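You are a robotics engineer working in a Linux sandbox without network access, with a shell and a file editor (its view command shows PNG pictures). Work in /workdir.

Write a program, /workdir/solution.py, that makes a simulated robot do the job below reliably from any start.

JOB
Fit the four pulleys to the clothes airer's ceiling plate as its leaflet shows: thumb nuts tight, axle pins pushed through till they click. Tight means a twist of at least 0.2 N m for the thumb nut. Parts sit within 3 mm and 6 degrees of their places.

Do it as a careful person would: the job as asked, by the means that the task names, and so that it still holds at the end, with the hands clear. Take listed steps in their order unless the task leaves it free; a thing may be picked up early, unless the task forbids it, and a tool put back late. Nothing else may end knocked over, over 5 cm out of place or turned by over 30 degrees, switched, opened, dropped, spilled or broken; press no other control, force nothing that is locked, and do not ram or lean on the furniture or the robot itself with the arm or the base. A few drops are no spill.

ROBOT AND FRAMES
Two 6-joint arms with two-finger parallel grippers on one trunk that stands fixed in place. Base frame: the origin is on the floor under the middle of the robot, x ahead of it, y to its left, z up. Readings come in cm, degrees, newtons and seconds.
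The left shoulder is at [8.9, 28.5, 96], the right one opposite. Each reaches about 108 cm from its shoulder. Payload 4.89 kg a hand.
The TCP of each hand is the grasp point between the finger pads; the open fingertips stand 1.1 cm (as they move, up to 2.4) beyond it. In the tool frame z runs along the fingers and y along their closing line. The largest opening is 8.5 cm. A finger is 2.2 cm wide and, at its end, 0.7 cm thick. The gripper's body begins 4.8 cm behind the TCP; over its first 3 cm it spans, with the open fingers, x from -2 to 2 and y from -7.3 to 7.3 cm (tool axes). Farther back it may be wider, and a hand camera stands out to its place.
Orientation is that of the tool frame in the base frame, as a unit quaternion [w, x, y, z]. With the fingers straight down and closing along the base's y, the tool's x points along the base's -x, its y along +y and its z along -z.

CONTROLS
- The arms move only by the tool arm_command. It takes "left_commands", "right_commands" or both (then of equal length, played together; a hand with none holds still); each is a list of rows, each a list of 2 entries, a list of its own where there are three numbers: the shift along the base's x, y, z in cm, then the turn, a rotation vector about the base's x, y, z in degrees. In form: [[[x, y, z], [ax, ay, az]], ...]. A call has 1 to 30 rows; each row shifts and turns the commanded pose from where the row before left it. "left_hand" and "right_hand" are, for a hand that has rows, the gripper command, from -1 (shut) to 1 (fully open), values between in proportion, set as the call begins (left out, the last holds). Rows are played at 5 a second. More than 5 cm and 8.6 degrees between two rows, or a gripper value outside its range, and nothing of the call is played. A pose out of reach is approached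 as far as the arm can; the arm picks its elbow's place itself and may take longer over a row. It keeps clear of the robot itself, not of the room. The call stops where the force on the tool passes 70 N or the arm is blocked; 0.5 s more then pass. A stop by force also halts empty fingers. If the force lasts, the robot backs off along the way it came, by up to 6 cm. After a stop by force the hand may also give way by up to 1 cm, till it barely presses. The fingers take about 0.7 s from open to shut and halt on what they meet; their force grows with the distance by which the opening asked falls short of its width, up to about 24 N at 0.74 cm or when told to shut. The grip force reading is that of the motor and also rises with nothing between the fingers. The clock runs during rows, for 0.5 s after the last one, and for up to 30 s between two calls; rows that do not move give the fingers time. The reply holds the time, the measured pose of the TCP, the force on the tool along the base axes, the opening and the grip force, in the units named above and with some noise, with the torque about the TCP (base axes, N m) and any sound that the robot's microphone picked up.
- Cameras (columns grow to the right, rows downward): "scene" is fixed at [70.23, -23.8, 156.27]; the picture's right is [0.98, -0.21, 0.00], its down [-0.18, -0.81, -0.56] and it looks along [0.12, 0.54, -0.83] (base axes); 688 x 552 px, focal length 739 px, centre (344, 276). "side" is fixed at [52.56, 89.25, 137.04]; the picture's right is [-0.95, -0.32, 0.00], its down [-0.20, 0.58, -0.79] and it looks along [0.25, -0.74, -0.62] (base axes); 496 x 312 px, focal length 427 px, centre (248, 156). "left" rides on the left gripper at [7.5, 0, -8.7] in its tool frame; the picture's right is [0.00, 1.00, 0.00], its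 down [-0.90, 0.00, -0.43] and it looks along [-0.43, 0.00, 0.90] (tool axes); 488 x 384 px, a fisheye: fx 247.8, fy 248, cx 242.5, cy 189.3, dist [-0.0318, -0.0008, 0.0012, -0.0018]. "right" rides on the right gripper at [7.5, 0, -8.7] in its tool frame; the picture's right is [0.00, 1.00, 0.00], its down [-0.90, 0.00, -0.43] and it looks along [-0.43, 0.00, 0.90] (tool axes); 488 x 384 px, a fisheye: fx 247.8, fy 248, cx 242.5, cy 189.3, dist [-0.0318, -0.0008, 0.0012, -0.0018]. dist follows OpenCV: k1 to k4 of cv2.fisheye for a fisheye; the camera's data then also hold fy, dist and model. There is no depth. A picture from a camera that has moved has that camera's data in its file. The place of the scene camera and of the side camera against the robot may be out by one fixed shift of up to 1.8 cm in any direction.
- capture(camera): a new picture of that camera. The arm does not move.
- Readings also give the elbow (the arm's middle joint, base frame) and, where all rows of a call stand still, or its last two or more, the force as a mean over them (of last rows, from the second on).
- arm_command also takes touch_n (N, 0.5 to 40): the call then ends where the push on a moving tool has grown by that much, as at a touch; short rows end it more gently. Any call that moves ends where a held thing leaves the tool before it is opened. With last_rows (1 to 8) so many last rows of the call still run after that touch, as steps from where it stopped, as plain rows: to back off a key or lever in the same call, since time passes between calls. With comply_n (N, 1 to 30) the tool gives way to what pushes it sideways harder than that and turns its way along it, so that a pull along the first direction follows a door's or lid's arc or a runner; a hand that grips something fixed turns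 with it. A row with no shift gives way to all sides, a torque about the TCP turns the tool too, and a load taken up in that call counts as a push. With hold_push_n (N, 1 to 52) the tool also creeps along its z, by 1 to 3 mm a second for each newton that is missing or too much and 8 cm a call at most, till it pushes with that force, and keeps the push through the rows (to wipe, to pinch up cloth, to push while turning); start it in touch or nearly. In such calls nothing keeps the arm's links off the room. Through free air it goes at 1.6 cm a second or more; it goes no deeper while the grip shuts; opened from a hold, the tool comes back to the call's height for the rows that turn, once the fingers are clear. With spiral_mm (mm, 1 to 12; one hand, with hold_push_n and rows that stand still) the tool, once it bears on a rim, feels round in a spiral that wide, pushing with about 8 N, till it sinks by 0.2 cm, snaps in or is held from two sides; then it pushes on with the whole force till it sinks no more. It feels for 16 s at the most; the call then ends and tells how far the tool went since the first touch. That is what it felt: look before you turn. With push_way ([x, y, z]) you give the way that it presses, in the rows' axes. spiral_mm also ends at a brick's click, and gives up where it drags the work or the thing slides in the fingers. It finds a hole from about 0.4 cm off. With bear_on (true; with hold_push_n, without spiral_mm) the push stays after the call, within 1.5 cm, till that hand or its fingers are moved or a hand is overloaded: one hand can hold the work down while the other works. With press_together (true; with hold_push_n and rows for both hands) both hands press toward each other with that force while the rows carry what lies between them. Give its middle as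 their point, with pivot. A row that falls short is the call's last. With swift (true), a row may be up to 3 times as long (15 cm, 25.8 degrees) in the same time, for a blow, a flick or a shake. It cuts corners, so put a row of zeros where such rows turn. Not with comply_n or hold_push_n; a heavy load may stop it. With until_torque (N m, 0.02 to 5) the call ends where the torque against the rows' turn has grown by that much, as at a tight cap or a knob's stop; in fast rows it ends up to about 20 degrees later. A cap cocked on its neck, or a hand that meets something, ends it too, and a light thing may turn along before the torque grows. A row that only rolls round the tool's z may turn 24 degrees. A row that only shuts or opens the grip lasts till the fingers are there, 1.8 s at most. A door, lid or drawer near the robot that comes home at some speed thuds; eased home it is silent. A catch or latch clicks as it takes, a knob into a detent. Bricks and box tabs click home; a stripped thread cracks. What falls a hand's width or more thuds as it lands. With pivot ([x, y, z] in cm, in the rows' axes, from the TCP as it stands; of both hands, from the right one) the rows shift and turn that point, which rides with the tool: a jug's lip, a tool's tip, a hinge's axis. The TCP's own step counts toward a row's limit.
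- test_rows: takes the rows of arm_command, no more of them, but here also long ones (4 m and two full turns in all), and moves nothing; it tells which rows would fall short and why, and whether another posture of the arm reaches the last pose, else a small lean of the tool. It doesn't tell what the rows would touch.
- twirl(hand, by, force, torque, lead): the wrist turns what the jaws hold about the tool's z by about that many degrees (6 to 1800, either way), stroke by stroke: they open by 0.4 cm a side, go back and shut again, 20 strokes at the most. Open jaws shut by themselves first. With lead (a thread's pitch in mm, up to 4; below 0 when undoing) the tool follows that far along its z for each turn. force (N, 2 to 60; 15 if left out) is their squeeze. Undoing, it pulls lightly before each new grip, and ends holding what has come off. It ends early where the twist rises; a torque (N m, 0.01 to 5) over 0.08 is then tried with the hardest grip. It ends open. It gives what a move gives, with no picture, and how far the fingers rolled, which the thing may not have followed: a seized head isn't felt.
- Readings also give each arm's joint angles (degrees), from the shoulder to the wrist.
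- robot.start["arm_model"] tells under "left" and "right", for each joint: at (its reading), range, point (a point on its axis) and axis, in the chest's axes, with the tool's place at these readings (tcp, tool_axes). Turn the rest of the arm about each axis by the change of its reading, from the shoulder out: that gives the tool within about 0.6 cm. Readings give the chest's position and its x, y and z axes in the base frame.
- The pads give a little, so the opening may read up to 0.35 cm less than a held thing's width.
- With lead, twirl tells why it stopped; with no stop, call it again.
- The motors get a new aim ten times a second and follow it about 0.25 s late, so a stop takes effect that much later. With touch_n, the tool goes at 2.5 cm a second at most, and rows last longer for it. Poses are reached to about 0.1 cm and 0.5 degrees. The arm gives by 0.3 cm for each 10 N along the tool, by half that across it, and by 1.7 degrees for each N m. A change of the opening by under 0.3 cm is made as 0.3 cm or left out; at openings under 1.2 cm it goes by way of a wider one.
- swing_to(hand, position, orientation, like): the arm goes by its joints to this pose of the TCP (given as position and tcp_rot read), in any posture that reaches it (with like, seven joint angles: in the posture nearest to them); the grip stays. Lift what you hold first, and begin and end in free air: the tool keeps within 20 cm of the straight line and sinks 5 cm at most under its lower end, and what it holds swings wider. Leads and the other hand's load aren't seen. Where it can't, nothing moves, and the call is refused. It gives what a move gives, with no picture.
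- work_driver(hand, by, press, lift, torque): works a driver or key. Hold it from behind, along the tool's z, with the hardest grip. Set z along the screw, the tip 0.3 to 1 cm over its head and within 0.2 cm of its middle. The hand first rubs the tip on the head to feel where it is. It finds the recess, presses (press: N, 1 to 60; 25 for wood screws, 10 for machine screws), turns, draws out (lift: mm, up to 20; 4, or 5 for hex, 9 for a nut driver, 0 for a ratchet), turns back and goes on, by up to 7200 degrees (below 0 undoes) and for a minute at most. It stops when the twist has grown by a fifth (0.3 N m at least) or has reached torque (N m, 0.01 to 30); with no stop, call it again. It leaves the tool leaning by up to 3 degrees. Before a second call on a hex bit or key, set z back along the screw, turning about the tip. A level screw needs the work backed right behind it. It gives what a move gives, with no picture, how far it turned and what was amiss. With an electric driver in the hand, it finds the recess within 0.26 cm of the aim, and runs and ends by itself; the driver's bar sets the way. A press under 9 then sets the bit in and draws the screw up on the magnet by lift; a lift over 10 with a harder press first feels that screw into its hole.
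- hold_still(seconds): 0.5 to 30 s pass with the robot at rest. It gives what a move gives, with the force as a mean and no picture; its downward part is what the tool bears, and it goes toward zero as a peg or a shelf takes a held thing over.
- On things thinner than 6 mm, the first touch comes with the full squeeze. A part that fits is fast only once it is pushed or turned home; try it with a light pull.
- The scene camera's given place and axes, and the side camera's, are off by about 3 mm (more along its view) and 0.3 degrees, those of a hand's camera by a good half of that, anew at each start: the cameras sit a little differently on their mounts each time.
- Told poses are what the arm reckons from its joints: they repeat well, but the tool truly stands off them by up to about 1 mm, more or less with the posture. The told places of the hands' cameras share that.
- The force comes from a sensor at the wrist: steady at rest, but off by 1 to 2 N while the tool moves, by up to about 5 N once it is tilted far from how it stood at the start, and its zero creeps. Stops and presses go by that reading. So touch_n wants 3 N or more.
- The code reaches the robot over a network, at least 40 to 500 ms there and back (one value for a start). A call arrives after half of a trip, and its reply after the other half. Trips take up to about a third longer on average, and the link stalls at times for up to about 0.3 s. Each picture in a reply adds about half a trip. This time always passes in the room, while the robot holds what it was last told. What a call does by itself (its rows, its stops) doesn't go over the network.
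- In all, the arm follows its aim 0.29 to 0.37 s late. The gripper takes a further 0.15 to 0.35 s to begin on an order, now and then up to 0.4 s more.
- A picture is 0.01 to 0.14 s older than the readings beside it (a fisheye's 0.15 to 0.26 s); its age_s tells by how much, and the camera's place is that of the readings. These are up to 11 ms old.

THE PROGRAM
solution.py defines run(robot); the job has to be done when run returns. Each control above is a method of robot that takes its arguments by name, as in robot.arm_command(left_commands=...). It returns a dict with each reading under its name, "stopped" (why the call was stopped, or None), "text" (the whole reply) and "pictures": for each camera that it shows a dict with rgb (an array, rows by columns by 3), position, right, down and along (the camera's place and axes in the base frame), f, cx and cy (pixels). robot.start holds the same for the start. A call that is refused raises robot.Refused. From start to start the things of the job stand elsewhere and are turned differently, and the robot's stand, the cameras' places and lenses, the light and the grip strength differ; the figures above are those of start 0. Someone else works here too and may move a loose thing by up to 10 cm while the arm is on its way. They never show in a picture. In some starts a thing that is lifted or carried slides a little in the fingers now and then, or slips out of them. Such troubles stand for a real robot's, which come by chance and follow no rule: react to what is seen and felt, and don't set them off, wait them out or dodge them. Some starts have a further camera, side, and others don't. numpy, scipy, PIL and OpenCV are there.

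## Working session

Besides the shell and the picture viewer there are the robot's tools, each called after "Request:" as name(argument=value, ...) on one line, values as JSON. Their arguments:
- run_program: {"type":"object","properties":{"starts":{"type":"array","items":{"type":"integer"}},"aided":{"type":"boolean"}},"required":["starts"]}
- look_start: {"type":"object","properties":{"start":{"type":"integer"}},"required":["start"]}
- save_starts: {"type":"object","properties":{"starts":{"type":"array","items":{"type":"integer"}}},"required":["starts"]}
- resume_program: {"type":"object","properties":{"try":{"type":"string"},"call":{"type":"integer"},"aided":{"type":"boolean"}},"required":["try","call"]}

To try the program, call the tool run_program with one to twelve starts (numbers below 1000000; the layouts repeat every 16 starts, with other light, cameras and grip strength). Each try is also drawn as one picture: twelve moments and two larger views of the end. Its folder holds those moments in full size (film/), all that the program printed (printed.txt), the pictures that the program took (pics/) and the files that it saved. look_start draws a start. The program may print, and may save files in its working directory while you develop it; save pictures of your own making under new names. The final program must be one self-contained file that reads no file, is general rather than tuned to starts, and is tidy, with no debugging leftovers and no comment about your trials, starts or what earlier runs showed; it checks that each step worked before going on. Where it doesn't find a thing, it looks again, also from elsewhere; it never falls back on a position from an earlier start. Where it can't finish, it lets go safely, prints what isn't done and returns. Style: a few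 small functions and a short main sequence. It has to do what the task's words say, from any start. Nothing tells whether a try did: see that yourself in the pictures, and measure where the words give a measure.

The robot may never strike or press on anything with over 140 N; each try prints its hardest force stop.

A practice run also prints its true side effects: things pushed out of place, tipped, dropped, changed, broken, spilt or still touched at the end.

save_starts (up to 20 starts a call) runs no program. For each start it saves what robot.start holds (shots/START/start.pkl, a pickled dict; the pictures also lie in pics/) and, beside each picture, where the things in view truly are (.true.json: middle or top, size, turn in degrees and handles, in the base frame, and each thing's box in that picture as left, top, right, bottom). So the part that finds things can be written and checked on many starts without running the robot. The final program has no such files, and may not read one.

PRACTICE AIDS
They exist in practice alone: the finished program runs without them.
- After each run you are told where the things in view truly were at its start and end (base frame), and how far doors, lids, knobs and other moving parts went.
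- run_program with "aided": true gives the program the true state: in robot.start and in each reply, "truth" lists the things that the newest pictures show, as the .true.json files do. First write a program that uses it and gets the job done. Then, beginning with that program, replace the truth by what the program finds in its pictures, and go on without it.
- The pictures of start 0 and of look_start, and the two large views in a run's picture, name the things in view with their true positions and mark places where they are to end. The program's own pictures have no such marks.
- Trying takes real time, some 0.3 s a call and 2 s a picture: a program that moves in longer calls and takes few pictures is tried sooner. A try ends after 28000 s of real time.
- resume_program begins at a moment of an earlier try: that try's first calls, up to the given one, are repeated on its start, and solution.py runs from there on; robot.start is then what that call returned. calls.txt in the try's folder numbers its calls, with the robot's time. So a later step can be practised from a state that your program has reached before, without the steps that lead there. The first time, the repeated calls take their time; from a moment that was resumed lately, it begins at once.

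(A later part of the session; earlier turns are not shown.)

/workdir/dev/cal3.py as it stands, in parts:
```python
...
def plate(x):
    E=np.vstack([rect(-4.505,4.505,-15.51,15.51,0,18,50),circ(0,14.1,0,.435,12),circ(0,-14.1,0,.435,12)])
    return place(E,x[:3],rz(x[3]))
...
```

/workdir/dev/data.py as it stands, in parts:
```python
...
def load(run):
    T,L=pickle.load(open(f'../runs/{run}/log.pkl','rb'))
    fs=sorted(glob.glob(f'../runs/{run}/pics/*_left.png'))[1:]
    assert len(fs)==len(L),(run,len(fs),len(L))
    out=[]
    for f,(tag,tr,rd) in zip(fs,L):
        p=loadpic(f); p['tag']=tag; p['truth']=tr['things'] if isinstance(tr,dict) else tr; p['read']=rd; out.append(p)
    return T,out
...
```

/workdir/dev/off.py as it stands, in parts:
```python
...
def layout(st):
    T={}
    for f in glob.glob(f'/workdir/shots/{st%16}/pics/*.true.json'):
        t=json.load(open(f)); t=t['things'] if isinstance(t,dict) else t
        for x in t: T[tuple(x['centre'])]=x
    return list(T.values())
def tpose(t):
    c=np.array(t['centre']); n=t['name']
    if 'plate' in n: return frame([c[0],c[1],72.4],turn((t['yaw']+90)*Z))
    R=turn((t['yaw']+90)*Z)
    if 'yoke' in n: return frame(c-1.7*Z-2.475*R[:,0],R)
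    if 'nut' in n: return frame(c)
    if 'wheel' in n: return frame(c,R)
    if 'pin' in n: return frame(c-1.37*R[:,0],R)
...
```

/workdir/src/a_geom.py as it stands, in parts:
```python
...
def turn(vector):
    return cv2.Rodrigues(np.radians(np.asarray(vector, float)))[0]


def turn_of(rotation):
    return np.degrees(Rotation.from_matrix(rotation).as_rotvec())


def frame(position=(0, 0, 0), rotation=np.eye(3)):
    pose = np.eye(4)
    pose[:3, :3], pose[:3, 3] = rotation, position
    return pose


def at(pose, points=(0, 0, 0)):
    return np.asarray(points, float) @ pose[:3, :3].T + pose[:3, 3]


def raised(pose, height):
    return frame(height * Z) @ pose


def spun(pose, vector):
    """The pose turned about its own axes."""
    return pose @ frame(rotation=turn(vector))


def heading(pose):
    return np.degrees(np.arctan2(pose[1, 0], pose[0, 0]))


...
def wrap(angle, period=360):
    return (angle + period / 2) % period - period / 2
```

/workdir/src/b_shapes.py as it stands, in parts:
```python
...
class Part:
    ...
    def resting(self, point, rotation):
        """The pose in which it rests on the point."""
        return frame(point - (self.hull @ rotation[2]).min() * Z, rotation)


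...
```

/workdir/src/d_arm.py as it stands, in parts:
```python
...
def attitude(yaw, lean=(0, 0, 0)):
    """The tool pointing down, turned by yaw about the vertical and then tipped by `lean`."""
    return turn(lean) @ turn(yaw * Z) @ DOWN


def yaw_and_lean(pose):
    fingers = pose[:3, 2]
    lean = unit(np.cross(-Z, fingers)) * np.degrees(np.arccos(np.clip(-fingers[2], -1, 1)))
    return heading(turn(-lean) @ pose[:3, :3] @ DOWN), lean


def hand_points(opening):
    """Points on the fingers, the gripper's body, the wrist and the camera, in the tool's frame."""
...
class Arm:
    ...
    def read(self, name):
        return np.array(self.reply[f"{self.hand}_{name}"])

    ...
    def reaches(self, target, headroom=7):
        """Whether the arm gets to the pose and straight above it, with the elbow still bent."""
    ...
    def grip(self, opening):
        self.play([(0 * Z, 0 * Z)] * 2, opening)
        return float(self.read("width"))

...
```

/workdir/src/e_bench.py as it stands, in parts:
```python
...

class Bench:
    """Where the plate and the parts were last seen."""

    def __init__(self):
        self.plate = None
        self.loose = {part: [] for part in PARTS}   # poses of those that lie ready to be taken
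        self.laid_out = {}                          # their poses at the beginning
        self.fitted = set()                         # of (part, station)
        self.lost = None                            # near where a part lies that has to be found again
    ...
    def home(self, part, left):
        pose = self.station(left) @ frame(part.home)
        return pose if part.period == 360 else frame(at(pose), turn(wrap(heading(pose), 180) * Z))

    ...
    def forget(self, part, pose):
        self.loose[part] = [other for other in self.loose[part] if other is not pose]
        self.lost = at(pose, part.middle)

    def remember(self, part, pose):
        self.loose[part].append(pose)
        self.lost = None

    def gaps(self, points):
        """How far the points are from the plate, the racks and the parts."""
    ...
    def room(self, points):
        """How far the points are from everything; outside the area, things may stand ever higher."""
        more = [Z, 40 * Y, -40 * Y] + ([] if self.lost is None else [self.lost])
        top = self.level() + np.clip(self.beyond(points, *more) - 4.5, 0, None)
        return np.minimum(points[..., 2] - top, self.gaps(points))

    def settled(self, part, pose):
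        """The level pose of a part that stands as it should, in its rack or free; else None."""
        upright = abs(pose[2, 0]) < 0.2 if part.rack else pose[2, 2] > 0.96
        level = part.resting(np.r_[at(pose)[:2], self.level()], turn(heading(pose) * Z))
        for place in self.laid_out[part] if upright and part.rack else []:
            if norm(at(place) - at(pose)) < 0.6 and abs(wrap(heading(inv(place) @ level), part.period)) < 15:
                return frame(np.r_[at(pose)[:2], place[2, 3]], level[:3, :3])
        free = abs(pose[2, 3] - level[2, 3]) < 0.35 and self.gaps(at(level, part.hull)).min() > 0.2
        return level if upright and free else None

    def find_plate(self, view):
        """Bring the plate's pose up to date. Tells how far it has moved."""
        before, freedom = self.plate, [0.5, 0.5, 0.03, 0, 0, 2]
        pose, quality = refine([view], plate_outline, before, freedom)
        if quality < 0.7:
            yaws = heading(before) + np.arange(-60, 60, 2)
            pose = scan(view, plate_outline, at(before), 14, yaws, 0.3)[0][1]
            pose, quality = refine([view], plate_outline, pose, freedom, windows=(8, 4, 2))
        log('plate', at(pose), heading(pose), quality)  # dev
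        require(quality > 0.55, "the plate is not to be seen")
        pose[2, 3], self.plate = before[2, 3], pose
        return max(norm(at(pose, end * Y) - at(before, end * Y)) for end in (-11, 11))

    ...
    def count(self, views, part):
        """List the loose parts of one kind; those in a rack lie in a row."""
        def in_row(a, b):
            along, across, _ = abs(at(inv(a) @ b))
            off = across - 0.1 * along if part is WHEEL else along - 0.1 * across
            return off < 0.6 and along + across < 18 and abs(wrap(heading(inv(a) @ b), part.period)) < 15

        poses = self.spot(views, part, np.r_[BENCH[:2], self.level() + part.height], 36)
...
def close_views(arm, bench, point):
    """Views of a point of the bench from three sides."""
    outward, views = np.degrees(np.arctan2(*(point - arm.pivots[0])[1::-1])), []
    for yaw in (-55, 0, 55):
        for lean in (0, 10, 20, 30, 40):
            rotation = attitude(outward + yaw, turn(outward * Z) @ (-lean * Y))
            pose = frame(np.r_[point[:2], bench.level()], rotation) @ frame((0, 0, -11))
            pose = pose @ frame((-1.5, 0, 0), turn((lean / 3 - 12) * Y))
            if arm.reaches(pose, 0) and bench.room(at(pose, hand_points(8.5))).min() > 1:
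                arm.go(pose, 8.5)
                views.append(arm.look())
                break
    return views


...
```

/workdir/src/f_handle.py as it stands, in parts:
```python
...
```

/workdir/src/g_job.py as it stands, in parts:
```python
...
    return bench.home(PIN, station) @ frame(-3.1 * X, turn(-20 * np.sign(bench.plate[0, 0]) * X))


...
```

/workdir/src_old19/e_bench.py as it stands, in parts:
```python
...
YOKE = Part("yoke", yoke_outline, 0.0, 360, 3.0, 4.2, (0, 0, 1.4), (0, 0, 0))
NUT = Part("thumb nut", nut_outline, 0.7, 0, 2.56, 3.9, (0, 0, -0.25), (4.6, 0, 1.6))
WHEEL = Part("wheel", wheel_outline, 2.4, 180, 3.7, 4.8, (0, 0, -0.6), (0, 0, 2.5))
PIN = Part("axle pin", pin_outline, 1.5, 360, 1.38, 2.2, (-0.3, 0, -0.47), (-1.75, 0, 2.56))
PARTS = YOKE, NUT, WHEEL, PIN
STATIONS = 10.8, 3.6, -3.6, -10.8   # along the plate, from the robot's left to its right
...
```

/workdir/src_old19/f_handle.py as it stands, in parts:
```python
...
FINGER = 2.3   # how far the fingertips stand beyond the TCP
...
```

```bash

def find_lost(arm, bench, part):
    """Search outward from where a part was lost, and look twice at what is found."""
    def look(centre, reach):
        ticks = np.arange(-reach, reach, 0.3)
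        seeds = np.array(list(product(ticks, ticks, (0.6, 1.4, 2.2)))) + np.r_[centre[:2], bench.level()]
        seeds, views = seeds[bench.gaps(seeds) > 0], close_views(arm, bench, centre)
        others = [at(pose, part.middle) for pose in bench.known(part)]
        score, pose = search(views, part, seeds, bench.level(), others) if views and len(seeds) else (0, 0)
        log('search', part.name, centre, reach, len(views), score, *([at(pose, part.middle), pose[2, :3]] if score else []))  # dev
        return pose if score > 0.55 else None

    steps = sorted(np.array(list(product(range(-3, 4), range(-3, 4), [0]))) * 13.0, key=norm)
    for centre in bench.lost + np.array(steps):
        if bench.beyond(centre, bench.lost) < 8 and (pose := look(centre, 8)) is not None:
            if (pose := look(at(pose, part.middle), 2.5)) is not None:
                bench.lost = at(pose, part.middle)
                return pose
    raise Setback(f"a {part.name} is not to be found")
E
cat > f_handle.py <<'E'


# ---------------------------------------------------------------- fetching and carrying

class Grip(NamedTuple):
    part: Part
    tool: np.ndarray   # the hand's pose as it takes the part
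    held: np.ndarray   # the part's pose in the hand
    width: float

    def opening(self):
        return self.width + 1.2

    def fingers(self, tool):
        return at(tool, hand_points(self.opening()))


def tool_turns(arm, part, pose, steepest):
    """Ways for the hand to stand to a part, as (the part's frame, rotation), the most upright first."""
    outward, ways = unit((at(pose) - arm.pivots[0]) * [1, 1, 0]), []
    for spin, side in product(part.spins, (1, -1)):
        facing = spun(pose, spin)
        across = side * facing[:3, 1]
        ahead = unit(np.cross(across, Z))
        for pitch in range(-steepest, 31, 5) if abs(across[2]) < 0.5 else ():
            rotation = np.c_[-ahead, across, np.cross(across, ahead)] @ turn(-pitch * Y)
            cost = abs(pitch) + 80 * abs(across[2]) - 10 * ahead @ outward + (part is YOKE) * norm(spin) / 2
            ways.append((cost, facing, rotation))
    return [way[1:] for way in sorted(ways, key=lambda way: way[0])]


def grips(arm, bench, part, pose, steepest, useful=lambda grip: True):
    """The useful grips with which the hand gets at a part."""
    for facing, rotation in tool_turns(arm, part, pose, steepest):
        pinch = at(facing, part.pinch)
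        body = (at(pose, part.hull) - pinch) @ rotation
        width = np.ptp(body[norm(body[:, ::2], axis=1) < 1.6, 1])
        for depth, offset in product((0.6, 0.35), (0, 0.6, -0.6)):
            tool = frame(pinch, rotation) @ frame((offset, 0, depth - FINGER))
            grip = Grip(part, tool, inv(tool) @ (pose if part is YOKE else facing), width)
            points = grip.fingers(tool)
            if (useful(grip) and points[:, 2].min() > bench.level() + 0.15
                    and min(bench.room(points).min(), distance(part.solids, pose, points).min()) > 0.15):
                if arm.reaches(tool):
                    yield grip
                break


def can_put(arm, bench, grip, place):
    tool = place @ inv(grip.held)
    return tool[2, 2] < -0.45 and bench.room(grip.fingers(tool)).min() > 0.1 and arm.reaches(tool)


def plan_grip(arm, bench, part, pose, goal=None):
    """A grip with which the arm gets a level part to the goal, or None."""
    def upright(grip):
        return (grip.tool @ grip.held)[2, 2] > 0.999

    return next((grip for grip in grips(arm, bench, part, pose, 55 if goal is None else 30, upright)
                 if goal is None or can_put(arm, bench, grip, goal)), None)


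def look_closely(arm, bench, part, pose, goal=None):
    """Look from above till the part is seen where the hand waits. Gives its pose and a grip."""
    for _ in range(4):
        grip = plan_grip(arm, bench, part, pose, goal)
        require(grip, f"the {part.name} is out of reach")
        arm.go(raised(grip.tool, 7), 7)
        bench.forget(part, pose)
        seen = [new for new in bench.spot([arm.look()], part, at(pose), 3 if part.rack else 12)
                if all(norm(at(new) - at(other)) > 1.5 for other in bench.loose[part])]
        require(seen, f"the {part.name} is gone")
        before, pose = pose, min(seen, key=lambda new: norm(at(new) - at(pose)))
        bench.remember(part, pose)
        change = inv(before) @ pose
        if norm(at(change)) < 1 and (part is NUT or abs(wrap(heading(change), part.period)) < 8):
            grip = plan_grip(arm, bench, part, pose, goal)
            require(grip, f"the {part.name} is out of reach")
            return pose, grip
    raise Setback(f"the {part.name} does not stay in its place")


def take(arm, bench, pose, grip):
    part, fingers = grip.part, grip.tool[:3, 2]
    bench.forget(part, pose)
    if norm(turn_of((inv(arm.pose()) @ grip.tool)[:3, :3])) > 12:
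        arm.go(raised(grip.tool @ frame(-3 * Z), 6))
    arm.aim(grip.tool @ frame(-3 * Z), grip.opening())
    arm.shift(3 * fingers, step=0.5, touch_n=6)
    log('take', part.name, at(grip.tool), *yaw_and_lean(grip.tool), at(arm.pose()) - at(grip.tool), arm.read('ft_force'))  # dev
    require((at(grip.tool) - at(arm.pose())) @ fingers < 0.3, f"the fingers met something beside the {part.name}")
    width = arm.grip(0)
    log('  width', width, grip.width)  # dev
    require(abs(width - grip.width) < 0.45, f"the fingers missed the {part.name}")
    held = inv(arm.pose()) @ grip.tool @ grip.held
    held[1, 3] = grip.held[1, 3]
    arm.load = grip._replace(held=held, width=width)
    truth(arm, part, held, 'gripped')  # dev
    arm.shift(2 * Z, step=1)


def carry(arm, bench, place):
    """Bring the held part to the pose, no higher than the things on the way call for."""
    grip = arm.load
    poses, heights = arm.path(place @ inv(grip.held), 2), np.arange(0, 10, 0.5)
    points = np.vstack([at(grip.held, grip.part.hull), hand_points(grip.width)[::3]])
    swept = np.array([at(pose, points) for pose in poses])
    needs = np.full(len(poses), heights[-1])
    for height in heights[::-1]:
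        needs[(needs <= height + 0.5) & (bench.room(swept + height * Z).min(1) > 1)] = height
    apart = np.clip(abs(np.arange(len(poses)) - np.arange(len(poses))[:, None]) - 1, 0, None)
    lifts = (needs - 1.5 * apart).max(1)
    log('carry', ' '.join(f'{lift:.0f}' for lift in lifts))  # dev
    arm.follow([raised(poses[0], height) for height in np.arange(0, lifts[0], 2)]
               + [raised(pose, lift) for pose, lift in zip(poses, lifts)]
               + [raised(poses[-1], height) for height in np.arange(0, lifts[-1], 2)[::-1]])


def check_held(arm, view):
    """Correct the part's pose in the hand by the view."""
    part, held = arm.load.part, arm.load.held
    require(not arm.slipped(), f"the {part.name} slipped out")
    pose, quality = refine([view], part.outline, arm.pose() @ held, [0.2, 0.1, 0, 0, 0, 0.3])
    log('held', part.name, at(inv(arm.pose() @ held) @ pose), quality)  # dev
    truth(arm, part, held, 'held')  # dev
    if quality > 0.5:
        arm.load = arm.load._replace(held=inv(arm.pose()) @ pose)


def lower(arm, target, height):
    """Lower what the hand holds onto its seat, giving way sideways. Tells how far short it stays."""
    arm.aim(raised(target, height))
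    unloaded = arm.read("ft_force")
    arm.shift(-(height + 0.15) * Z, step=0.25, touch_n=4)
    for tries in range(9):
        log('  lower', at(arm.pose()) - at(target), arm.read('ft_force') - unloaded, bool(arm.reply['stopped']))  # dev
        if arm.pose()[2, 3] - target[2, 3] < 0.12:
            break
        if tries == 4 and (arm.read("ft_force") - unloaded)[2] > 4.5:
            arm.play([(0 * Z, 0 * Z)] * 3, hold_push_n=8, spiral_mm=3)
            log('  spiral', arm.reply['text'][:110], arm.reply['text'][110:220], arm.reply['text'][-220:-110], arm.reply['text'][-110:])  # dev
        else:
            arm.shift(arm.give(arm.read("ft_force") - unloaded - 6 * Z))
    return arm.pose()[2, 3] - target[2, 3]


def let_go(arm, opening):
    arm.load = None
    arm.grip(opening)
    arm.shift(7 * Z, step=2.5)


def set_down(arm, bench, place):
    carry(arm, bench, raised(place, 1.5))
    arm.shift(-1.6 * Z, step=0.25, touch_n=3)
    bench.lost = at(place, arm.load.part.middle)
    let_go(arm, arm.load.opening())


def park(arm):
    arm.post = None
    if norm(at(arm.pose()) - at(PARKED[arm.hand])) > 2:
        arm.shift(8 * Z, step=2)
        arm.go(PARKED[arm.hand])


def free_places(left, bench, part, pose, goal):
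    """Free places that the left hand reaches with ease, as level frames, the nearest first."""
    steps = sorted(np.array(list(product(range(-40, 41, 2), range(-40, 41, 2), [0]))), key=norm)
    points = np.r_[at(pose)[:2], bench.level()] + np.array(steps)
    points = points[(bench.beyond(points) < 0) & (bench.gaps(points + 0.2 * Z) > 2.9)]
    for point, yaw in product(points, (0, 45, -45, 90, -90, 135, -135, 180)):
        place = frame(point, turn((heading(goal) + yaw) * Z))
        body = at(place, part.hull * [1, 1, 0] + 0.2 * Z)
        if (bench.gaps(body).min() > 1.6 and bench.beyond(body).max() < 2.5
                and left.reaches(frame(point + 3 * Z, turn(-15 * Y) @ DOWN))):
            yield place


def plan_move(arm, bench, part, pose, places):
    """A grip and a place for a part. What lies upside down may be turned halfway at first."""
    def lying(grip, lie):
        """The part's pose over the origin, a little raised if the fingers need that."""
        rest = part.resting(0 * Z, turn(lie))
        return raised(rest, np.clip(0.15 - grip.fingers(rest @ inv(grip.held))[:, 2].min(), 0, 9))

    def useful(grip):
        rest = lying(grip, lie)
        tool = rest @ inv(grip.held)
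        return tool[2, 2] < -0.45 and abs(tool[2, 1]) < 0.2 and at(rest, part.hull)[:, 2].min() < 0.5

    for lie in part.lies[:4] if pose[2, 2] < -0.2 and not part.rack else part.lies[:1]:
        for grip in islice(grips(arm, bench, part, pose, 60, useful), 12):
            for place in places:
                if can_put(arm, bench, grip, place @ lying(grip, lie)):
                    return grip, place @ lying(grip, lie)
    return None


def move_aside(left, right, bench, part, pose, goal):
    """Stand a part where the left hand can take it well. Gives the pose that it was put in."""
    places = list(islice(free_places(left, bench, part, pose, goal), 200))
    arm = next((arm for arm in (left, right) if plan_move(arm, bench, part, pose, places)), None)
    require(arm, f"the {part.name} cannot be got at")
    park(right if arm is left else left)
    if bench.lost is None:
        pose, _ = look_closely(arm, bench, part, pose)
    move = plan_move(arm, bench, part, pose, places)
    require(move, f"the {part.name} cannot be got at")
    log('move', arm.hand, at(pose), pose[2, :3], 'to', at(move[1]), move[1][2, :3], *yaw_and_lean(move[1] @ inv(move[0].held)))  # dev
    take(arm, bench, pose, move[0])
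    set_down(arm, bench, move[1])
    arm.shift(5 * Z)
    park(right)
    return move[1]


def supply(left, right, bench, part, goal):
    """See to it that a part lies so that the left hand can bring it to the goal. Gives its pose."""
    for _ in range(6):
        if bench.lost is not None:
            park(right)
            pose = find_lost(left, bench, part)
            if (level := bench.settled(part, pose)) is None:
                move_aside(left, right, bench, part, pose, goal)
                continue
            bench.remember(part, level)
        if not bench.loose[part]:
            park(right)
            bench.count(look_around(left, LOOKOUTS), part)
            require(bench.loose[part], f"no loose {part.name} is to be found")
        poses = sorted(bench.loose[part], key=lambda pose: norm(at(pose) - at(goal)))
        for pose in poses:
            if plan_grip(left, bench, part, pose, goal):
                return pose
        bench.remember(part, bench.settled(part, move_aside(left, right, bench, part, poses[0], goal)))
    raise Setback(f"the {part.name} does not come to lie as it should")
E
cat > g_job.py <<'E'


# ---------------------------------------------------------------- the steps of the leaflet

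def hover(arm, bench, station, height):
    """Hold the part over its place, and see the plate and the part anew from there."""
    for _ in range(3):
        carry(arm, bench, raised(bench.home(arm.load.part, station), height))
        view = arm.look()
        if bench.find_plate(view) < 1:
            return check_held(arm, view)
    raise Setback("the plate does not stay in its place")


def put_on(left, right, bench, part, station):
    """Put a yoke, a nut or a wheel in its place from above."""
    goal, approach = bench.home(part, station), {YOKE: 1.9, NUT: 1.1, WHEEL: 3.0}[part]
    take(left, bench, *look_closely(left, bench, part, supply(left, right, bench, part, goal), goal))
    hover(left, bench, station, approach + 1.2)
    short = lower(left, bench.home(part, station) @ inv(left.load.held), approach)
    require(short < 0.25, f"the {part.name} did not go down into its place")
    bench.lost = at(bench.home(part, station), part.middle)
    let_go(left, left.load.opening())
    view = left.look()
    bench.find_plate(view)
    seen, quality = refine([view], part.outline, bench.home(part, station), [0.3, 0.3, 0, 0, 0, 2])
    log('placed', part.name, at(inv(bench.home(part, station)) @ seen), quality)  # dev
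    truth(left, part, None, 'placed', bench.home(part, station))  # dev
    require(quality > 0.2, f"the {part.name} is not in its place")
    bench.fitted.add((part, station))
    bench.lost = None


def require_fitted(bench, part, station, there):
    if not there:
        bench.fitted.remove((part, station))
        bench.lost = at(bench.home(part, station), part.middle)
        raise Setback(f"the {part.name} is missing from its place")


def over_nut(bench, station, yaw):
    """The tool's pose for turning a nut, with the fingertips clear of the yoke's foot."""
    return frame(at(bench.station(station), [4.6, 0, 2.9]), attitude(bench.skew() + yaw))


def pinch_nut(arm, bench, station):
    """Grip the nut. Gives the shift after which the hand no longer drags the plate sideways."""
    unloaded = arm.read("ft_force")
    require_fitted(bench, NUT, station, arm.grip(0) > 1.5)
    log('  pinch', at(arm.pose()), arm.read('ft_force') - unloaded, arm.read('width'))  # dev
    return arm.give((arm.read("ft_force") - unloaded) * [1, 1, 0])


def reach_down(arm, pose, opening):
    arm.aim(raised(pose, 2), opening)
    arm.shift(-2 * Z, step=0.5, touch_n=6)
    require(arm.pose()[2, 3] - pose[2, 3] < 0.3, "the fingers met something on their way down")


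def roll(arm, angle, per_row, shift=0 * Z, opening=None, **options):
    """Roll the wrist. A new opening gets three rows to itself first."""
    count = int(abs(angle) / per_row) + 1
    rows = [(0 * Z, 0 * Z)] * (3 * (opening is not None)) + [(shift / count, angle / count * Z)] * count
    return arm.play(rows, opening, **options)


def run_down(arm, bench, station):
    """Spin the nut clockwise down its stud till it stops, and stops again at once in a new grip."""
    def wrist():
        return arm.read("joint angles")[-1]

    arm.go(raised(over_nut(bench, station, 0), 5), 3.7)
    bench.find_plate(arm.look())
    pose = raised(over_nut(bench, station, 0), 0.15)
    roll(arm, 72 - wrist(), 23)
    reach_down(arm, frame(at(pose), arm.pose()[:3, :3]), 3.7)
    roll(arm, 90, 23, pinch_nut(arm, bench, station), 3.7)
    turned, free = 0, True
    for _ in range(16):
        start, was_free = wrist(), free
        sink = -(0.1 + 0.05 * (turned == 0)) * Z
        free = roll(arm, -start - 162, 23 if turned < 1800 and free else 10,
                    pinch_nut(arm, bench, station) + sink, until_torque=0.1)
        stroke = start - wrist()
        turned += stroke
        log('  stroke', turned, free, at(arm.pose()), arm.read('ft_force'), arm.read('ft_torque'))  # dev
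        if not free and not was_free and stroke < 45:
            let_go(arm, 3.7)
            truth(arm, NUT, None, 'run down', bench.home(NUT, station))  # dev
            return
        roll(arm, 162 - wrist(), 23, -sink if free else (pose[2, 3] - arm.pose()[2, 3]) * Z, 3.7)
    raise Setback("the thumb nut does not run down")


def screw_on(left, right, bench, station):
    if (NUT, station) not in bench.fitted:
        put_on(left, right, bench, NUT, station)
    run_down(left, bench, station)


def hold_plate(watcher, arm, bench, post):
    """Press the plate down with the shut fingers, leaning away from the other hand."""
    if arm.post == post:
        return
    park(arm)
    watcher.go(raised(over_nut(bench, STATIONS[0], -30), 8))
    bench.find_plate(watcher.look())
    (x, left, bearing), poses = post, []
    for yaw, pitch in ((bearing, 30), (bearing, 35), (bearing - 20, 35), (bearing - 35, 35)):
        rotation = turn((bench.skew() + yaw) * Z) @ turn(-pitch * Y) @ DOWN
        poses.append(frame(bench.along(x, left) - rotation @ [1.1, 0, 2.37], rotation))
    pose = next((pose for pose in poses if arm.reaches(pose)), poses[-1])
    arm.go(raised(pose, 7), 0)
    arm.aim(raised(pose, 0.8))
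    unloaded = arm.read("ft_force")
    arm.shift(-1.3 * Z, step=0.25, touch_n=5)
    log('hold', at(arm.pose()) - at(pose), arm.read('ft_force') - unloaded)  # dev
    require(abs(arm.pose()[2, 3] - pose[2, 3]) < 0.4, "the right hand did not come down on the plate")
    for push in (20, 40, 40, 40):
        arm.shift(arm.give(arm.read("ft_force") - unloaded - push * Z), step=0.25)
    log('  hold', at(arm.pose()) - at(pose), arm.read('ft_force') - unloaded)  # dev
    arm.post = post


def tighten(left, right, bench, station):
    """Twist the nut tight and a little on, with the camera turned away from the holding hand."""
    hold_plate(left, right, bench, (-3.3, -14.9, 90))
    left.go(raised(over_nut(bench, station, -75), 5), 3.7)
    bench.find_plate(left.look())
    for twist in (0.32, 0.3, 0.27, 0.25):
        reach_down(left, over_nut(bench, station, -75), 3.7)
        left.shift(pinch_nut(left, bench, station))
        tight = not roll(left, -30, 4, until_torque=twist)
        log('  twist', twist, tight, yaw_and_lean(left.pose())[0] - bench.skew() + 75, left.read('ft_force'), left.read('grasp_force'))  # dev
        roll(left, -10 * tight, 4)
        let_go(left, 3.7)
        if tight:
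            truth(left, NUT, None, 'twisted', bench.home(NUT, station))  # dev
            return
    raise Setback("the thumb nut does not get tight")


def astride(bench, station, gap):
    """The tool's pose with one finger on the far cheek and the other `gap` from it, at the axle."""
    yoke = bench.station(station)
    rotation = yoke[:3, :3] @ turn(-8 * Y) @ turn(-90 * np.sign(yoke[0, 0]) * Z) @ DOWN
    return frame(at(yoke, [1.05 - gap / 2, 0, 2.81]) - 2.2 * rotation[:, 2], rotation)


def see_yoke(arm, bench, station):
    arm.go(raised(astride(bench, station, 4.8), 5), 5.7)
    bench.find_plate(arm.look())


def before_cheek(bench, station):
    """The pin's pose drawn back clear of the cheek, and rolled away from the right hand."""
    return bench.home(PIN, station) @ frame(-3.1 * X, turn(-20 * np.sign(bench.plate[0, 0]) * X))


def insert_pin(arm, bench, station, pose):
    """Push a pin through the cheeks and the wheel as far as its catch, giving way sideways."""
    def short():
        return (at(bench.home(PIN, station)) - at(arm.pose() @ arm.load.held)) @ axis

    see_yoke(arm, bench, station)
    axis, place = bench.plate[:3, 0], before_cheek(bench, station)
    arm.shift(3 * Z)
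    take(arm, bench, *look_closely(arm, bench, PIN, pose, place))
    carry(arm, bench, raised(place @ frame(-0.8 * X), 1))
    check_held(arm, arm.look())
    arm.aim(place @ inv(arm.load.held))
    unloaded = arm.read("ft_force")
    for _ in range(16):
        force = arm.read("ft_force") - unloaded
        log('  pin', short(), force @ bench.plate[:3, :3], at(inv(bench.home(PIN, station)) @ arm.pose() @ arm.load.held))  # dev
        if short() < 0.9 or -force @ axis > (13 if short() > 1.15 else 7):
            break
        arm.shift(0.25 * axis + 0.7 * arm.give(force - force @ axis * axis), step=0.13)
    if short() > 1.25:
        arm.go(frame(-axis) @ place @ inv(arm.load.held))
        raise Setback("the axle pin did not go through")
    arm.shift(arm.give(force))
    arm.load, bench.lost = None, None
    bench.fitted.add((PIN, station))
    arm.grip(2.4)
    arm.shift(-5 * arm.pose()[:3, 2])
    truth(arm, PIN, None, 'inserted', bench.home(PIN, station))  # dev


def click_pin(arm, bench, station):
    """Squeeze the pin home between one finger on its head and one on the far cheek."""
    see_yoke(arm, bench, station)
    reach_down(arm, astride(bench, station, 4.8), 5.7)
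    for before, gap, opening in ((4.8, 4.5, 4.5), (4.5, 4.0, 4.0), (4.0, 3.7, 0), (3.7, 3.6, 0)):
        shift = at(astride(bench, station, gap)) - at(astride(bench, station, before))
        arm.play([(shift / 2, 0 * Z)] * 2 + [(0 * Z, 0 * Z)], opening)
        log('  squeeze', arm.read('width'), arm.read('grasp_force'), arm.read('ft_force'))  # dev
    width = arm.read("width")
    let_go(arm, 5.2)
    truth(arm, PIN, None, 'clicked', bench.home(PIN, station))  # dev
    require_fitted(bench, PIN, station, width > 2.7)
    require(width < 3.5, "the axle pin did not click home")


def fit_pin(left, right, bench, station):
    post = (3.5, -7.2, 65) if station > 0 else (3.3, -14.9, 90)
    if (PIN, station) not in bench.fitted:
        pose = supply(left, right, bench, PIN, before_cheek(bench, station))
        hold_plate(left, right, bench, post)
        insert_pin(left, bench, station, pose)
    hold_plate(left, right, bench, post)
    click_pin(left, bench, station)


# ---------------------------------------------------------------- main sequence

def draw_back(left, right, bench):
    """Put back what the hands hold, or note where it fell, and take them clear."""
    for arm in (left, right):
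        try:
            if arm.load:
                bench.lost = at(arm.pose() @ arm.load.held, arm.load.part.middle)
                if not arm.slipped():
                    set_down(arm, bench, arm.load.tool @ arm.load.held)
        except Setback:
            bench.lost = at(arm.pose(), FINGER * Z)
        if arm.pose()[2, 3] < BENCH[2] + 16 and not arm.post:
            let_go(arm, max(arm.read("width"), arm.load.width if arm.load else 0) + 1.2)
        arm.load = None
    park(right)


def leaflet():
    """The steps in their order: what each is called, its function and what that is told."""
    yield "find the plate and the parts", survey
    for number, station in enumerate(STATIONS, 1):
        yield f"set yoke {number}", put_on, YOKE, station
    for number, station in enumerate(STATIONS, 1):
        yield f"screw thumb nut {number} on", screw_on, station
    for number, station in enumerate(STATIONS, 1):
        yield f"tighten thumb nut {number}", tighten, station
    yield "free the plate", draw_back
    for number, station in enumerate(STATIONS, 1):
        yield f"set wheel {number}", put_on, WHEEL, station
    for number, station in enumerate(STATIONS, 1):
        yield f"fit axle pin {number}", fit_pin, station


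def run(robot):
    dev_start(robot)  # dev
    left, right, bench = Arm(robot, "left"), Arm(robot, "right"), Bench()
    steps, setbacks = list(leaflet()), 0
    steps = dev_resume(steps, left, right, bench)  # dev
    while steps and setbacks < 5:
        name, step, *arguments = steps[0]
        dev_step(steps, left, right, bench)  # dev
        try:
            if setbacks:
                draw_back(left, right, bench)
            step(left, right, bench, *arguments)
            steps, setbacks = steps[1:], 0
        except (Setback, robot.Refused) as setback:
            print(f"While trying to {name}: {setback}.")
            log('SETBACK', name, setback)  # dev
            setbacks += 1
    with suppress(Setback, robot.Refused):
        draw_back(left, right, bench)
        park(left)
    if steps:
        print("Not done:", ", ".join(step[0] for step in steps))
    dev_end(robot)  # dev
E
sed -i 's/^from dataclasses import dataclass/from contextlib import suppress\nfrom dataclasses import dataclass/' a_geom.py
python - <<'E'
z=open('z_dev.py').read()
i=z.index('import pickle, base64')
z=z[:i]+'''import pickle, base64
RESUME = None
NAMED = {p.name: p for p in PARTS}
def dev_step(steps, left, right, bench):
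    b = dict(bench.__dict__)
    for k in ('loose', 'laid_out'): b[k] = {p.name: x for p, x in b[k].items()}
    b['fitted'] = [(p.name, s) for p, s in b['fitted']]
    load = left.load and (left.load.part.name, *left.load[1:])
    state = dict(left=len(steps), n=DEV['n'], mounts=(left.mount, right.mount), bench=b, post=right.post, load=load)
    DEV.setdefault('states', {})[DEV['n']] = pickle.dumps(state)
    pickle.dump(DEV['states'], open('states.pkl', 'wb'))
    log('STEP', steps[0][0])
def dev_load(state, bench):
    b = state['bench']
    for k in ('loose', 'laid_out'): b[k] = {NAMED[p]: x for p, x in b[k].items()}
    b['fitted'] = {(NAMED[p], s) for p, s in b['fitted']}
    bench.__dict__.update(b)
def dev_resume(steps, left, right, bench):
    if not RESUME: return steps
    state = pickle.loads(base64.b64decode(RESUME))
    left.mount[:], right.mount[:] = state['mounts']
    DEV['n'], right.post = state['n'], state['post']
    dev_load(state, bench)
    if state['load']:
        left.load = Grip(NAMED[state['load'][0]], *state['load'][1:])
        draw_back(left, right, bench)
    return steps[-state['left']:][:COUNT]
'''
z=z.replace("print('END', DEV['time'], DEV['set'])","print('END', DEV['time'])")
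open('z_dev.py','w').write(z)
E
cd ..; ./build.sh; wc -l src/*.py
```

```text
   62 src/a_geom.py
  216 src/b_shapes.py
  207 src/c_vision.py
  150 src/d_arm.py
  207 src/e_bench.py
  237 src/f_handle.py
  271 src/g_job.py
   61 src/z_dev.py
 1411 total
```

```bash
cd /workdir/src; python - <<'E'
def sub(f,a,b):
    s=open(f).read(); assert s.count(a)==1,(f,a,s.count(a)); open(f,'w').write(s.replace(a,b))
sub('e_bench.py','''        for lean in (0, 10, 20, 30, 40):
            rotation = attitude(outward + yaw, turn(outward * Z) @ (-lean * Y))
            pose = frame(np.r_[point[:2], bench.level()], rotation) @ frame((0, 0, -11))
            pose = pose @ frame((-1.5, 0, 0), turn((lean / 3 - 12) * Y))
''','''        for lean in (0, 10, 20, 30):
            rotation = attitude(outward + yaw, turn(outward * Z) @ (-lean * Y)) @ turn(-20 * Y)
            pose = frame(np.r_[point[:2], bench.level()], rotation) @ frame((-2.5, 0, -11))
''')
s=open('e_bench.py').read(); i=s.index('    def settled('); j=s.index('    def find_plate')
open('e_bench.py','w').write(s[:i]+'''    def settle(self, part, pose):
        """List a part as ready if it stands as it should, in its rack or free on the bench."""
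        level = part.resting(np.r_[at(pose)[:2], self.level()], turn(heading(pose) * Z))
        ready = abs(pose[2, 3] - level[2, 3]) < 0.35 and self.gaps(at(level, part.hull)).min() > 0.2
        for place in self.laid_out[part] if part.rack else []:
            if norm(at(place) - at(pose)) < 0.6 and alike(part, place, pose, 15):
                level[2, 3], ready = place[2, 3], True
        if ready and (abs(pose[2, 0]) < 0.2 if part.rack else pose[2, 2] > 0.96):
            self.remember(part, level)

'''+s[j:])
sub('e_bench.py','''class Bench:''','''def alike(part, a, b, angle):
    """Whether two poses of a part head the same way to within the angle."""
    return not part.period or abs(wrap(heading(a) - heading(b), part.period)) < angle


class Bench:''')
sub('e_bench.py','''            along, across, _ = abs(at(inv(a) @ b))
            off = across - 0.1 * along if part is WHEEL else along - 0.1 * across
            return off < 0.6 and along + across < 18 and abs(wrap(heading(inv(a) @ b), part.period)) < 15
''','''            along, across = abs(at(inv(a) @ b))[[0, 1] if part is WHEEL else [1, 0]]
            return along < 17 and across < 0.6 + 0.1 * along and alike(part, a, b, 15)
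''')
sub('f_handle.py','''        change = inv(before) @ pose
        if norm(at(change)) < 1 and (part is NUT or abs(wrap(heading(change), part.period)) < 8):''','''        if norm(at(pose) - at(before)) < 1 and alike(part, before, pose, 8):''')
sub('f_handle.py','''    if norm(turn_of((inv(arm.pose()) @ grip.tool)[:3, :3])) > 12:
''','''    if norm((raised(grip.tool, 7) - arm.pose())[:3] * [8, 8, 8, 1]) > 2.5:
''')
sub('f_handle.py','''    """A grip and a place for a part. What lies upside down may be turned halfway at first."""''','''    """A grip and a place for a part: upright, or else in a lie that it can be righted from."""''')
sub('f_handle.py','''part.lies[:4] if pose[2, 2] < -0.2 and not part.rack else part.lies[:1]:''','''part.lies[:1] if bench.lost is None else part.lies:''')
sub('f_handle.py','''            if (level := bench.settled(part, pose)) is None:
                move_aside(left, right, bench, part, pose, goal)
                continue
            bench.remember(part, level)
''','''            bench.settle(part, pose)
        if bench.lost is not None:
            move_aside(left, right, bench, part, pose, goal)
            continue
''')
sub('f_handle.py','''        bench.remember(part, bench.settled(part, move_aside(left, right, bench, part, poses[0], goal)))''','''        bench.settle(part, move_aside(left, right, bench, part, poses[0], goal))''')
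E
cd ../dev; cat >> off.py <<'E'
class Rb: pass
def arms(st):
    rb=Rb(); rb.start=pickle.load(open(f'/workdir/shots/{st%16}/start.pkl','rb')); return Arm(rb,'left'),Arm(rb,'right')
def true_bench(st):
    T=layout(st); b=Bench(); b.plate=tpose([t for t in T if 'plate' in t['name']][0])
    if st%16==5: b.plate=spun(b.plate,180*Z) if b.plate[0,0]>0 else b.plate
    elif b.plate[0,0]<0: b.plate=spun(b.plate,180*Z)
    for part in PARTS:
        b.loose[part]=[tpose(t) for t in T if part.name in t['name']]
        if part is PIN:
            p=min(b.loose[part],key=lambda p:p[1,3]); b.loose[part].append(frame(-5*p[:3,1]*np.sign(p[1,1]))@p)
        b.laid_out[part]=list(b.loose[part])
    return b
E
cat > u2.py <<'E'
from off import *
for st in range(int(sys.argv[1]),16,2):
    L,R=arms(st); b=true_bench(st); out=[]; t00=time.time()
    for part in PARTS:
        for station in STATIONS:
            goal=before_cheek(b,station) if part is PIN else b.home(part,station); t0=time.time()
            poses=sorted(b.loose[part],key=lambda p:norm(at(p)-at(goal)))
            for pose in poses:
                g=plan_grip(L,b,part,pose,goal)
                if g: break
            if g:
                y,l=yaw_and_lean(g.tool); y2,_=yaw_and_lean(goal@inv(g.held)); o=at(g.held,part.pinch)
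                s='%d/%d>%d'%(y,round(norm(l)),y2)+('' if abs(o[0])<.01 else 'o')+('' if abs(o[2]-1.7)<.01 else 's')+('x' if g.width<2.2 and part is YOKE else '')
            else:
                pose=poses[0]; places=list(islice(free_places(L,b,part,pose,goal),200))
                for arm in (L,R):
                    m=plan_move(arm,b,part,pose,places)
                    if m: break
                s='MOVE(%s %s %s)'%(at(pose)[:2].round(),arm.hand,m and (round(norm(yaw_and_lean(m[0].tool)[1])),at(m[1]).round(1)))
            if time.time()-t0>2: s+='[%.0fs]'%(time.time()-t0)
            out.append(s); b.forget(part,pose); b.lost=None; b.fitted.add((part,station))
        out.append('|')
    print(st,' '.join(out),round(time.time()-t00),flush=True)
E
(python u2.py 0 > /tmp/a 2>&1 & python u2.py 1 > /tmp/b 2>&1; wait; cat /tmp/a /tmp/b)
```

```text
0 23/0>3 -6/0>4 -20/5>3 -29/0>3 | -19/0>4 -19/0>4 -20/0>-176 -20/25>-176o[3s] | -2/0>4 -2/0>4 -2/0>4 -2/0>4 | 2/0>4 2/0>4 2/0>4 2/0>4 | 3
2 -9/0>1 13/0>1 4/5>0 9/15>0 | -19/0>1 -19/0>1 -40/0>-179 -19/25>1o[3s] | 7/0>0 7/0>0 7/0>0 7/0>0 | 0/0>1 0/0>1 0/0>1 0/0>1 | 3
4 5/0>4 1/0>4 20/5>4 9/0>3 | -40/0>3 -40/0>-176 -40/0>-176 -40/0>-176 | -6/0>4 -6/0>4 -6/0>4 -6/0>4 | -14/0>4 -14/0>4 -14/0>4 -14/0>4 | 0
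6 13/0>-3 -4/0>-3 0/0>-4 -6/0>-4 | 0/0>-4 -19/0>-3 -19/0>-3 -40/0>-4 | -2/0>-4 -2/0>-4 -2/0>-4 -2/0>-4 | -7/0>-4 -7/0>-4 -7/0>-4 -7/0>-4 | 0
8 35/0>0 17/0>1 9/0>0 4/0>0 | -19/0>1 -19/0>1 -40/0>-179 -40/0>-179 | 1/0>0 1/0>0 1/0>0 1/0>0 | 1/0>0 1/0>0 1/0>0 1/0>0 | 0
10 20/0>-1 -29/0>-1 7/0>-1 4/0>-1 | -40/0>-1 -40/0>-1 -40/0>179 -40/0>179 | 4/0>-1 4/0>-1 4/0>-1 4/0>-1 | 12/0>0 12/0>0 12/0>0 12/0>0 | 0
12 6/0>3 13/0>3 20/0>2 -2/0>3 | -19/0>3 -40/0>2 -20/0>-177 -40/0>-177 | 11/0>3 11/0>3 11/0>3 11/0>3 | 1/0>3 1/0>3 1/0>3 1/0>3 | 0
14 0/0>0 1/0>0 0/0>0 -1/0>0 | -19/0>0 -19/0>0 -19/0>0 -40/0>180 | -6/0>0 -6/0>0 -6/0>0 -6/0>0 | 5/0>0 5/0>0 5/0>0 5/0>0 | 0
1 0/0>-5 -12/0>-5 -2/0>-5 -35/0>-4 | -19/0>-4 -19/10>-4 -40/0>-5 -40/0>175 | 1/0>-5 1/0>-5 1/0>-5 1/0>-5 | 3/0>-4 3/0>-4 3/0>-4 3/0>-4 | 1
3 -7/0>0 13/0>0 1/10>0 -10/15>0 | -19/0>0 -19/0>0 -40/0>180 -40/0>180 | 1/0>0 1/0>0 1/0>0 1/5>0 | 7/0>0 7/0>0 7/0>0 7/0>0 | 1
5 170/0>1 -14/0>-178 3/0>-178 -18/0>-178 | -19/0>1 -40/0>-178 -19/30>1o[4s] MOVE([105.  -4.] right None)[26s] | -5/0>1 -5/0>1 -5/0>1 -5/0>1 | -3/20>-174os -3/5>-177o -3/0>-178 -3/0>-178 | 30
7 26/0>5 -23/0>6 14/0>6 -11/0>6 | -19/0>6 -19/0>6 -20/0>-174 -20/0>-174 | -1/0>6 -1/0>6 -1/0>6 -1/0>6 | 1/0>6 1/0>6 1/0>6 1/0>6 | 0
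9 9/0>11 -9/0>11 0/0>11 -28/0>10 | -40/0>10o -20/0>-169 -40/0>-169 -40/0>-169 | 0/0>11 0/0>11 0/0>11 0/0>11 | 1/0>11 1/0>11 1/0>11 1/0>11 | 0
11 0/0>2 6/0>1 1/0>2 20/0>1 | -19/0>2 -19/0>2 -19/0>2 -40/0>-178 | -9/0>2 -9/0>2 -9/0>2 -9/0>2 | -4/0>2 -4/0>2 -4/0>2 -4/0>2 | 0
13 -5/0>0 -14/0>0 -5/0>0 14/0>0 | -19/0>0 -19/0>0 -40/0>180 -40/0>180 | 5/0>0 5/0>0 5/0>0 5/0>0 | -4/0>0 -4/0>0 -4/0>0 -4/0>0 | 0
15 -13/0>-1 -13/0>-1 13/0>0 3/0>0 | -19/0>0 -19/0>0 -40/0>179 -40/0>179 | -7/0>0 -7/0>0 -7/0>0 -7/0>0 | -5/0>0 -5/0>0 -5/0>0 -5/0>0 | 0
```

```bash
cd /workdir/src; cat > ../dev/sub.py <<'E'
def sub(f,a,b):
    f='/workdir/src/'+f; s=open(f).read(); assert s.count(a)==1,(f,a,s.count(a)); open(f,'w').write(s.replace(a,b))
def between(f,a,b,new):
    f='/workdir/src/'+f; s=open(f).read(); assert s.count(a)==1,(f,a,s.count(a)); i=s.index(a); j=s.index(b,i+1) if b else len(s); open(f,'w').write(s[:i]+new+s[j:])
E
cd ../dev; python - <<'E'
from sub import *
sub('f_handle.py','range(-steepest, 31, 5)','range(-steepest, min(steepest, 30) + 1, 5)')
sub('f_handle.py','''            cost = abs(pitch) + 80 * abs(across[2]) - 10 * ahead @ outward + (part is YOKE) * norm(spin) / 2
            ways.append((cost, facing, rotation))''','''            cost = abs(pitch) + 80 * abs(across[2]) - 2 * ahead @ outward - 0.1 * side
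            ways.append((cost + (part is YOKE) * norm(spin) / 2, facing, rotation))''')
sub('f_handle.py','''    return next((grip for grip in grips(arm, bench, part, pose, 55 if goal is None else 30, upright)''','''    steepest = 60 if goal is None else 0 if part is PIN else 30
    return next((grip for grip in grips(arm, bench, part, pose, steepest, upright)''')
E
python - <<'E'
from off import *
L,R=arms(5); b=true_bench(5); pose=max(b.loose[NUT],key=lambda p:p[0,3]); goal=b.home(NUT,-10.8)
t0=time.time(); G=list(islice(grips(R,b,NUT,pose,60),12)); print(time.time()-t0)
for g in G: print(yaw_and_lean(g.tool),at(g.held))
P=list(islice(free_places(L,b,NUT,pose,goal),200)); print(len(P),[at(p)[:2] for p in P[::8]])
for facing,rot in tool_turns(R,NUT,pose,60):
    tool=frame(at(facing,NUT.pinch),rot)@frame((0,0,.6-FINGER))
    if R.reaches(tool):
        print(yaw_and_lean(tool),[(round(b.room(at(tool@frame((o,0,0)),hand_points(3.7))).min(),2),b.room(at(tool@frame((o,0,0)),hand_points(3.7))).argmin()) for o in (0,.6,-.6)])
E
```

```text
7.734499931335449
200 [array([92.6,  0.1]), array([92.6,  2.1]), array([90.6, -3.9]), array([90.6, -1.9]), array([90.6,  0.1]), array([90.6,  2.1]), array([98.6, 16.1]), array([98.6, 18.1]), array([96.6, 18.1]), array([94.6, 18.1]), array([92.6, 18.1]), array([96.6, 20.1]), array([94.6, 20.1]), array([90.6, 18.1]), array([92.6, 20.1]), array([96.6, 22.1]), array([90.6, 20.1]), array([94.6, 22.1]), array([92.6, 22.1]), array([88.6, 20.1]), array([90.6, 22.1]), array([92.6, 24.1]), array([88.6, 22.1]), array([90.6, 24.1]), array([72.6, -1.9])]
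(np.float64(-140.0), array([ 28.93, -34.47,   0.  ])) [(np.float64(-0.28), np.int64(116)), (np.float64(0.22), np.int64(0)), (np.float64(-0.86), np.int64(116))]
(np.float64(-140.0), array([ 28.93, -34.47,   0.  ])) [(np.float64(-0.28), np.int64(116)), (np.float64(0.22), np.int64(0)), (np.float64(-0.86), np.int64(116))]
(np.float64(-140.00000000000003), array([ 32.14, -38.3 ,   0.  ])) [(np.float64(-0.91), np.int64(116)), (np.float64(-0.31), np.int64(116)), (np.float64(-1.51), np.int64(116))]
(np.float64(-140.00000000000003), array([ 32.14, -38.3 ,   0.  ])) [(np.float64(-0.91), np.int64(116)), (np.float64(-0.31), np.int64(116)), (np.float64(-1.51), np.int64(116))]
(np.float64(-140.0), array([ 35.35, -42.13,   0.  ])) [(np.float64(-1.54), np.int64(116)), (np.float64(-0.92), np.int64(116)), (np.float64(-2.15), np.int64(116))]
(np.float64(-140.0), array([ 35.35, -42.13,   0.  ])) [(np.float64(-1.54), np.int64(116)), (np.float64(-0.92), np.int64(116)), (np.float64(-2.15), np.int64(116))]
(np.float64(-140.00000000000003), array([ 38.57, -45.96,   0.  ])) [(np.float64(-2.17), np.int64(116)), (np.float64(-1.54), np.int64(116)), (np.float64(-2.79), np.int64(116))]
(np.float64(-140.00000000000003), array([ 38.57, -45.96,   0.  ])) [(np.float64(-2.17), np.int64(116)), (np.float64(-1.54), np.int64(116)), (np.float64(-2.79), np.int64(116))]
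```

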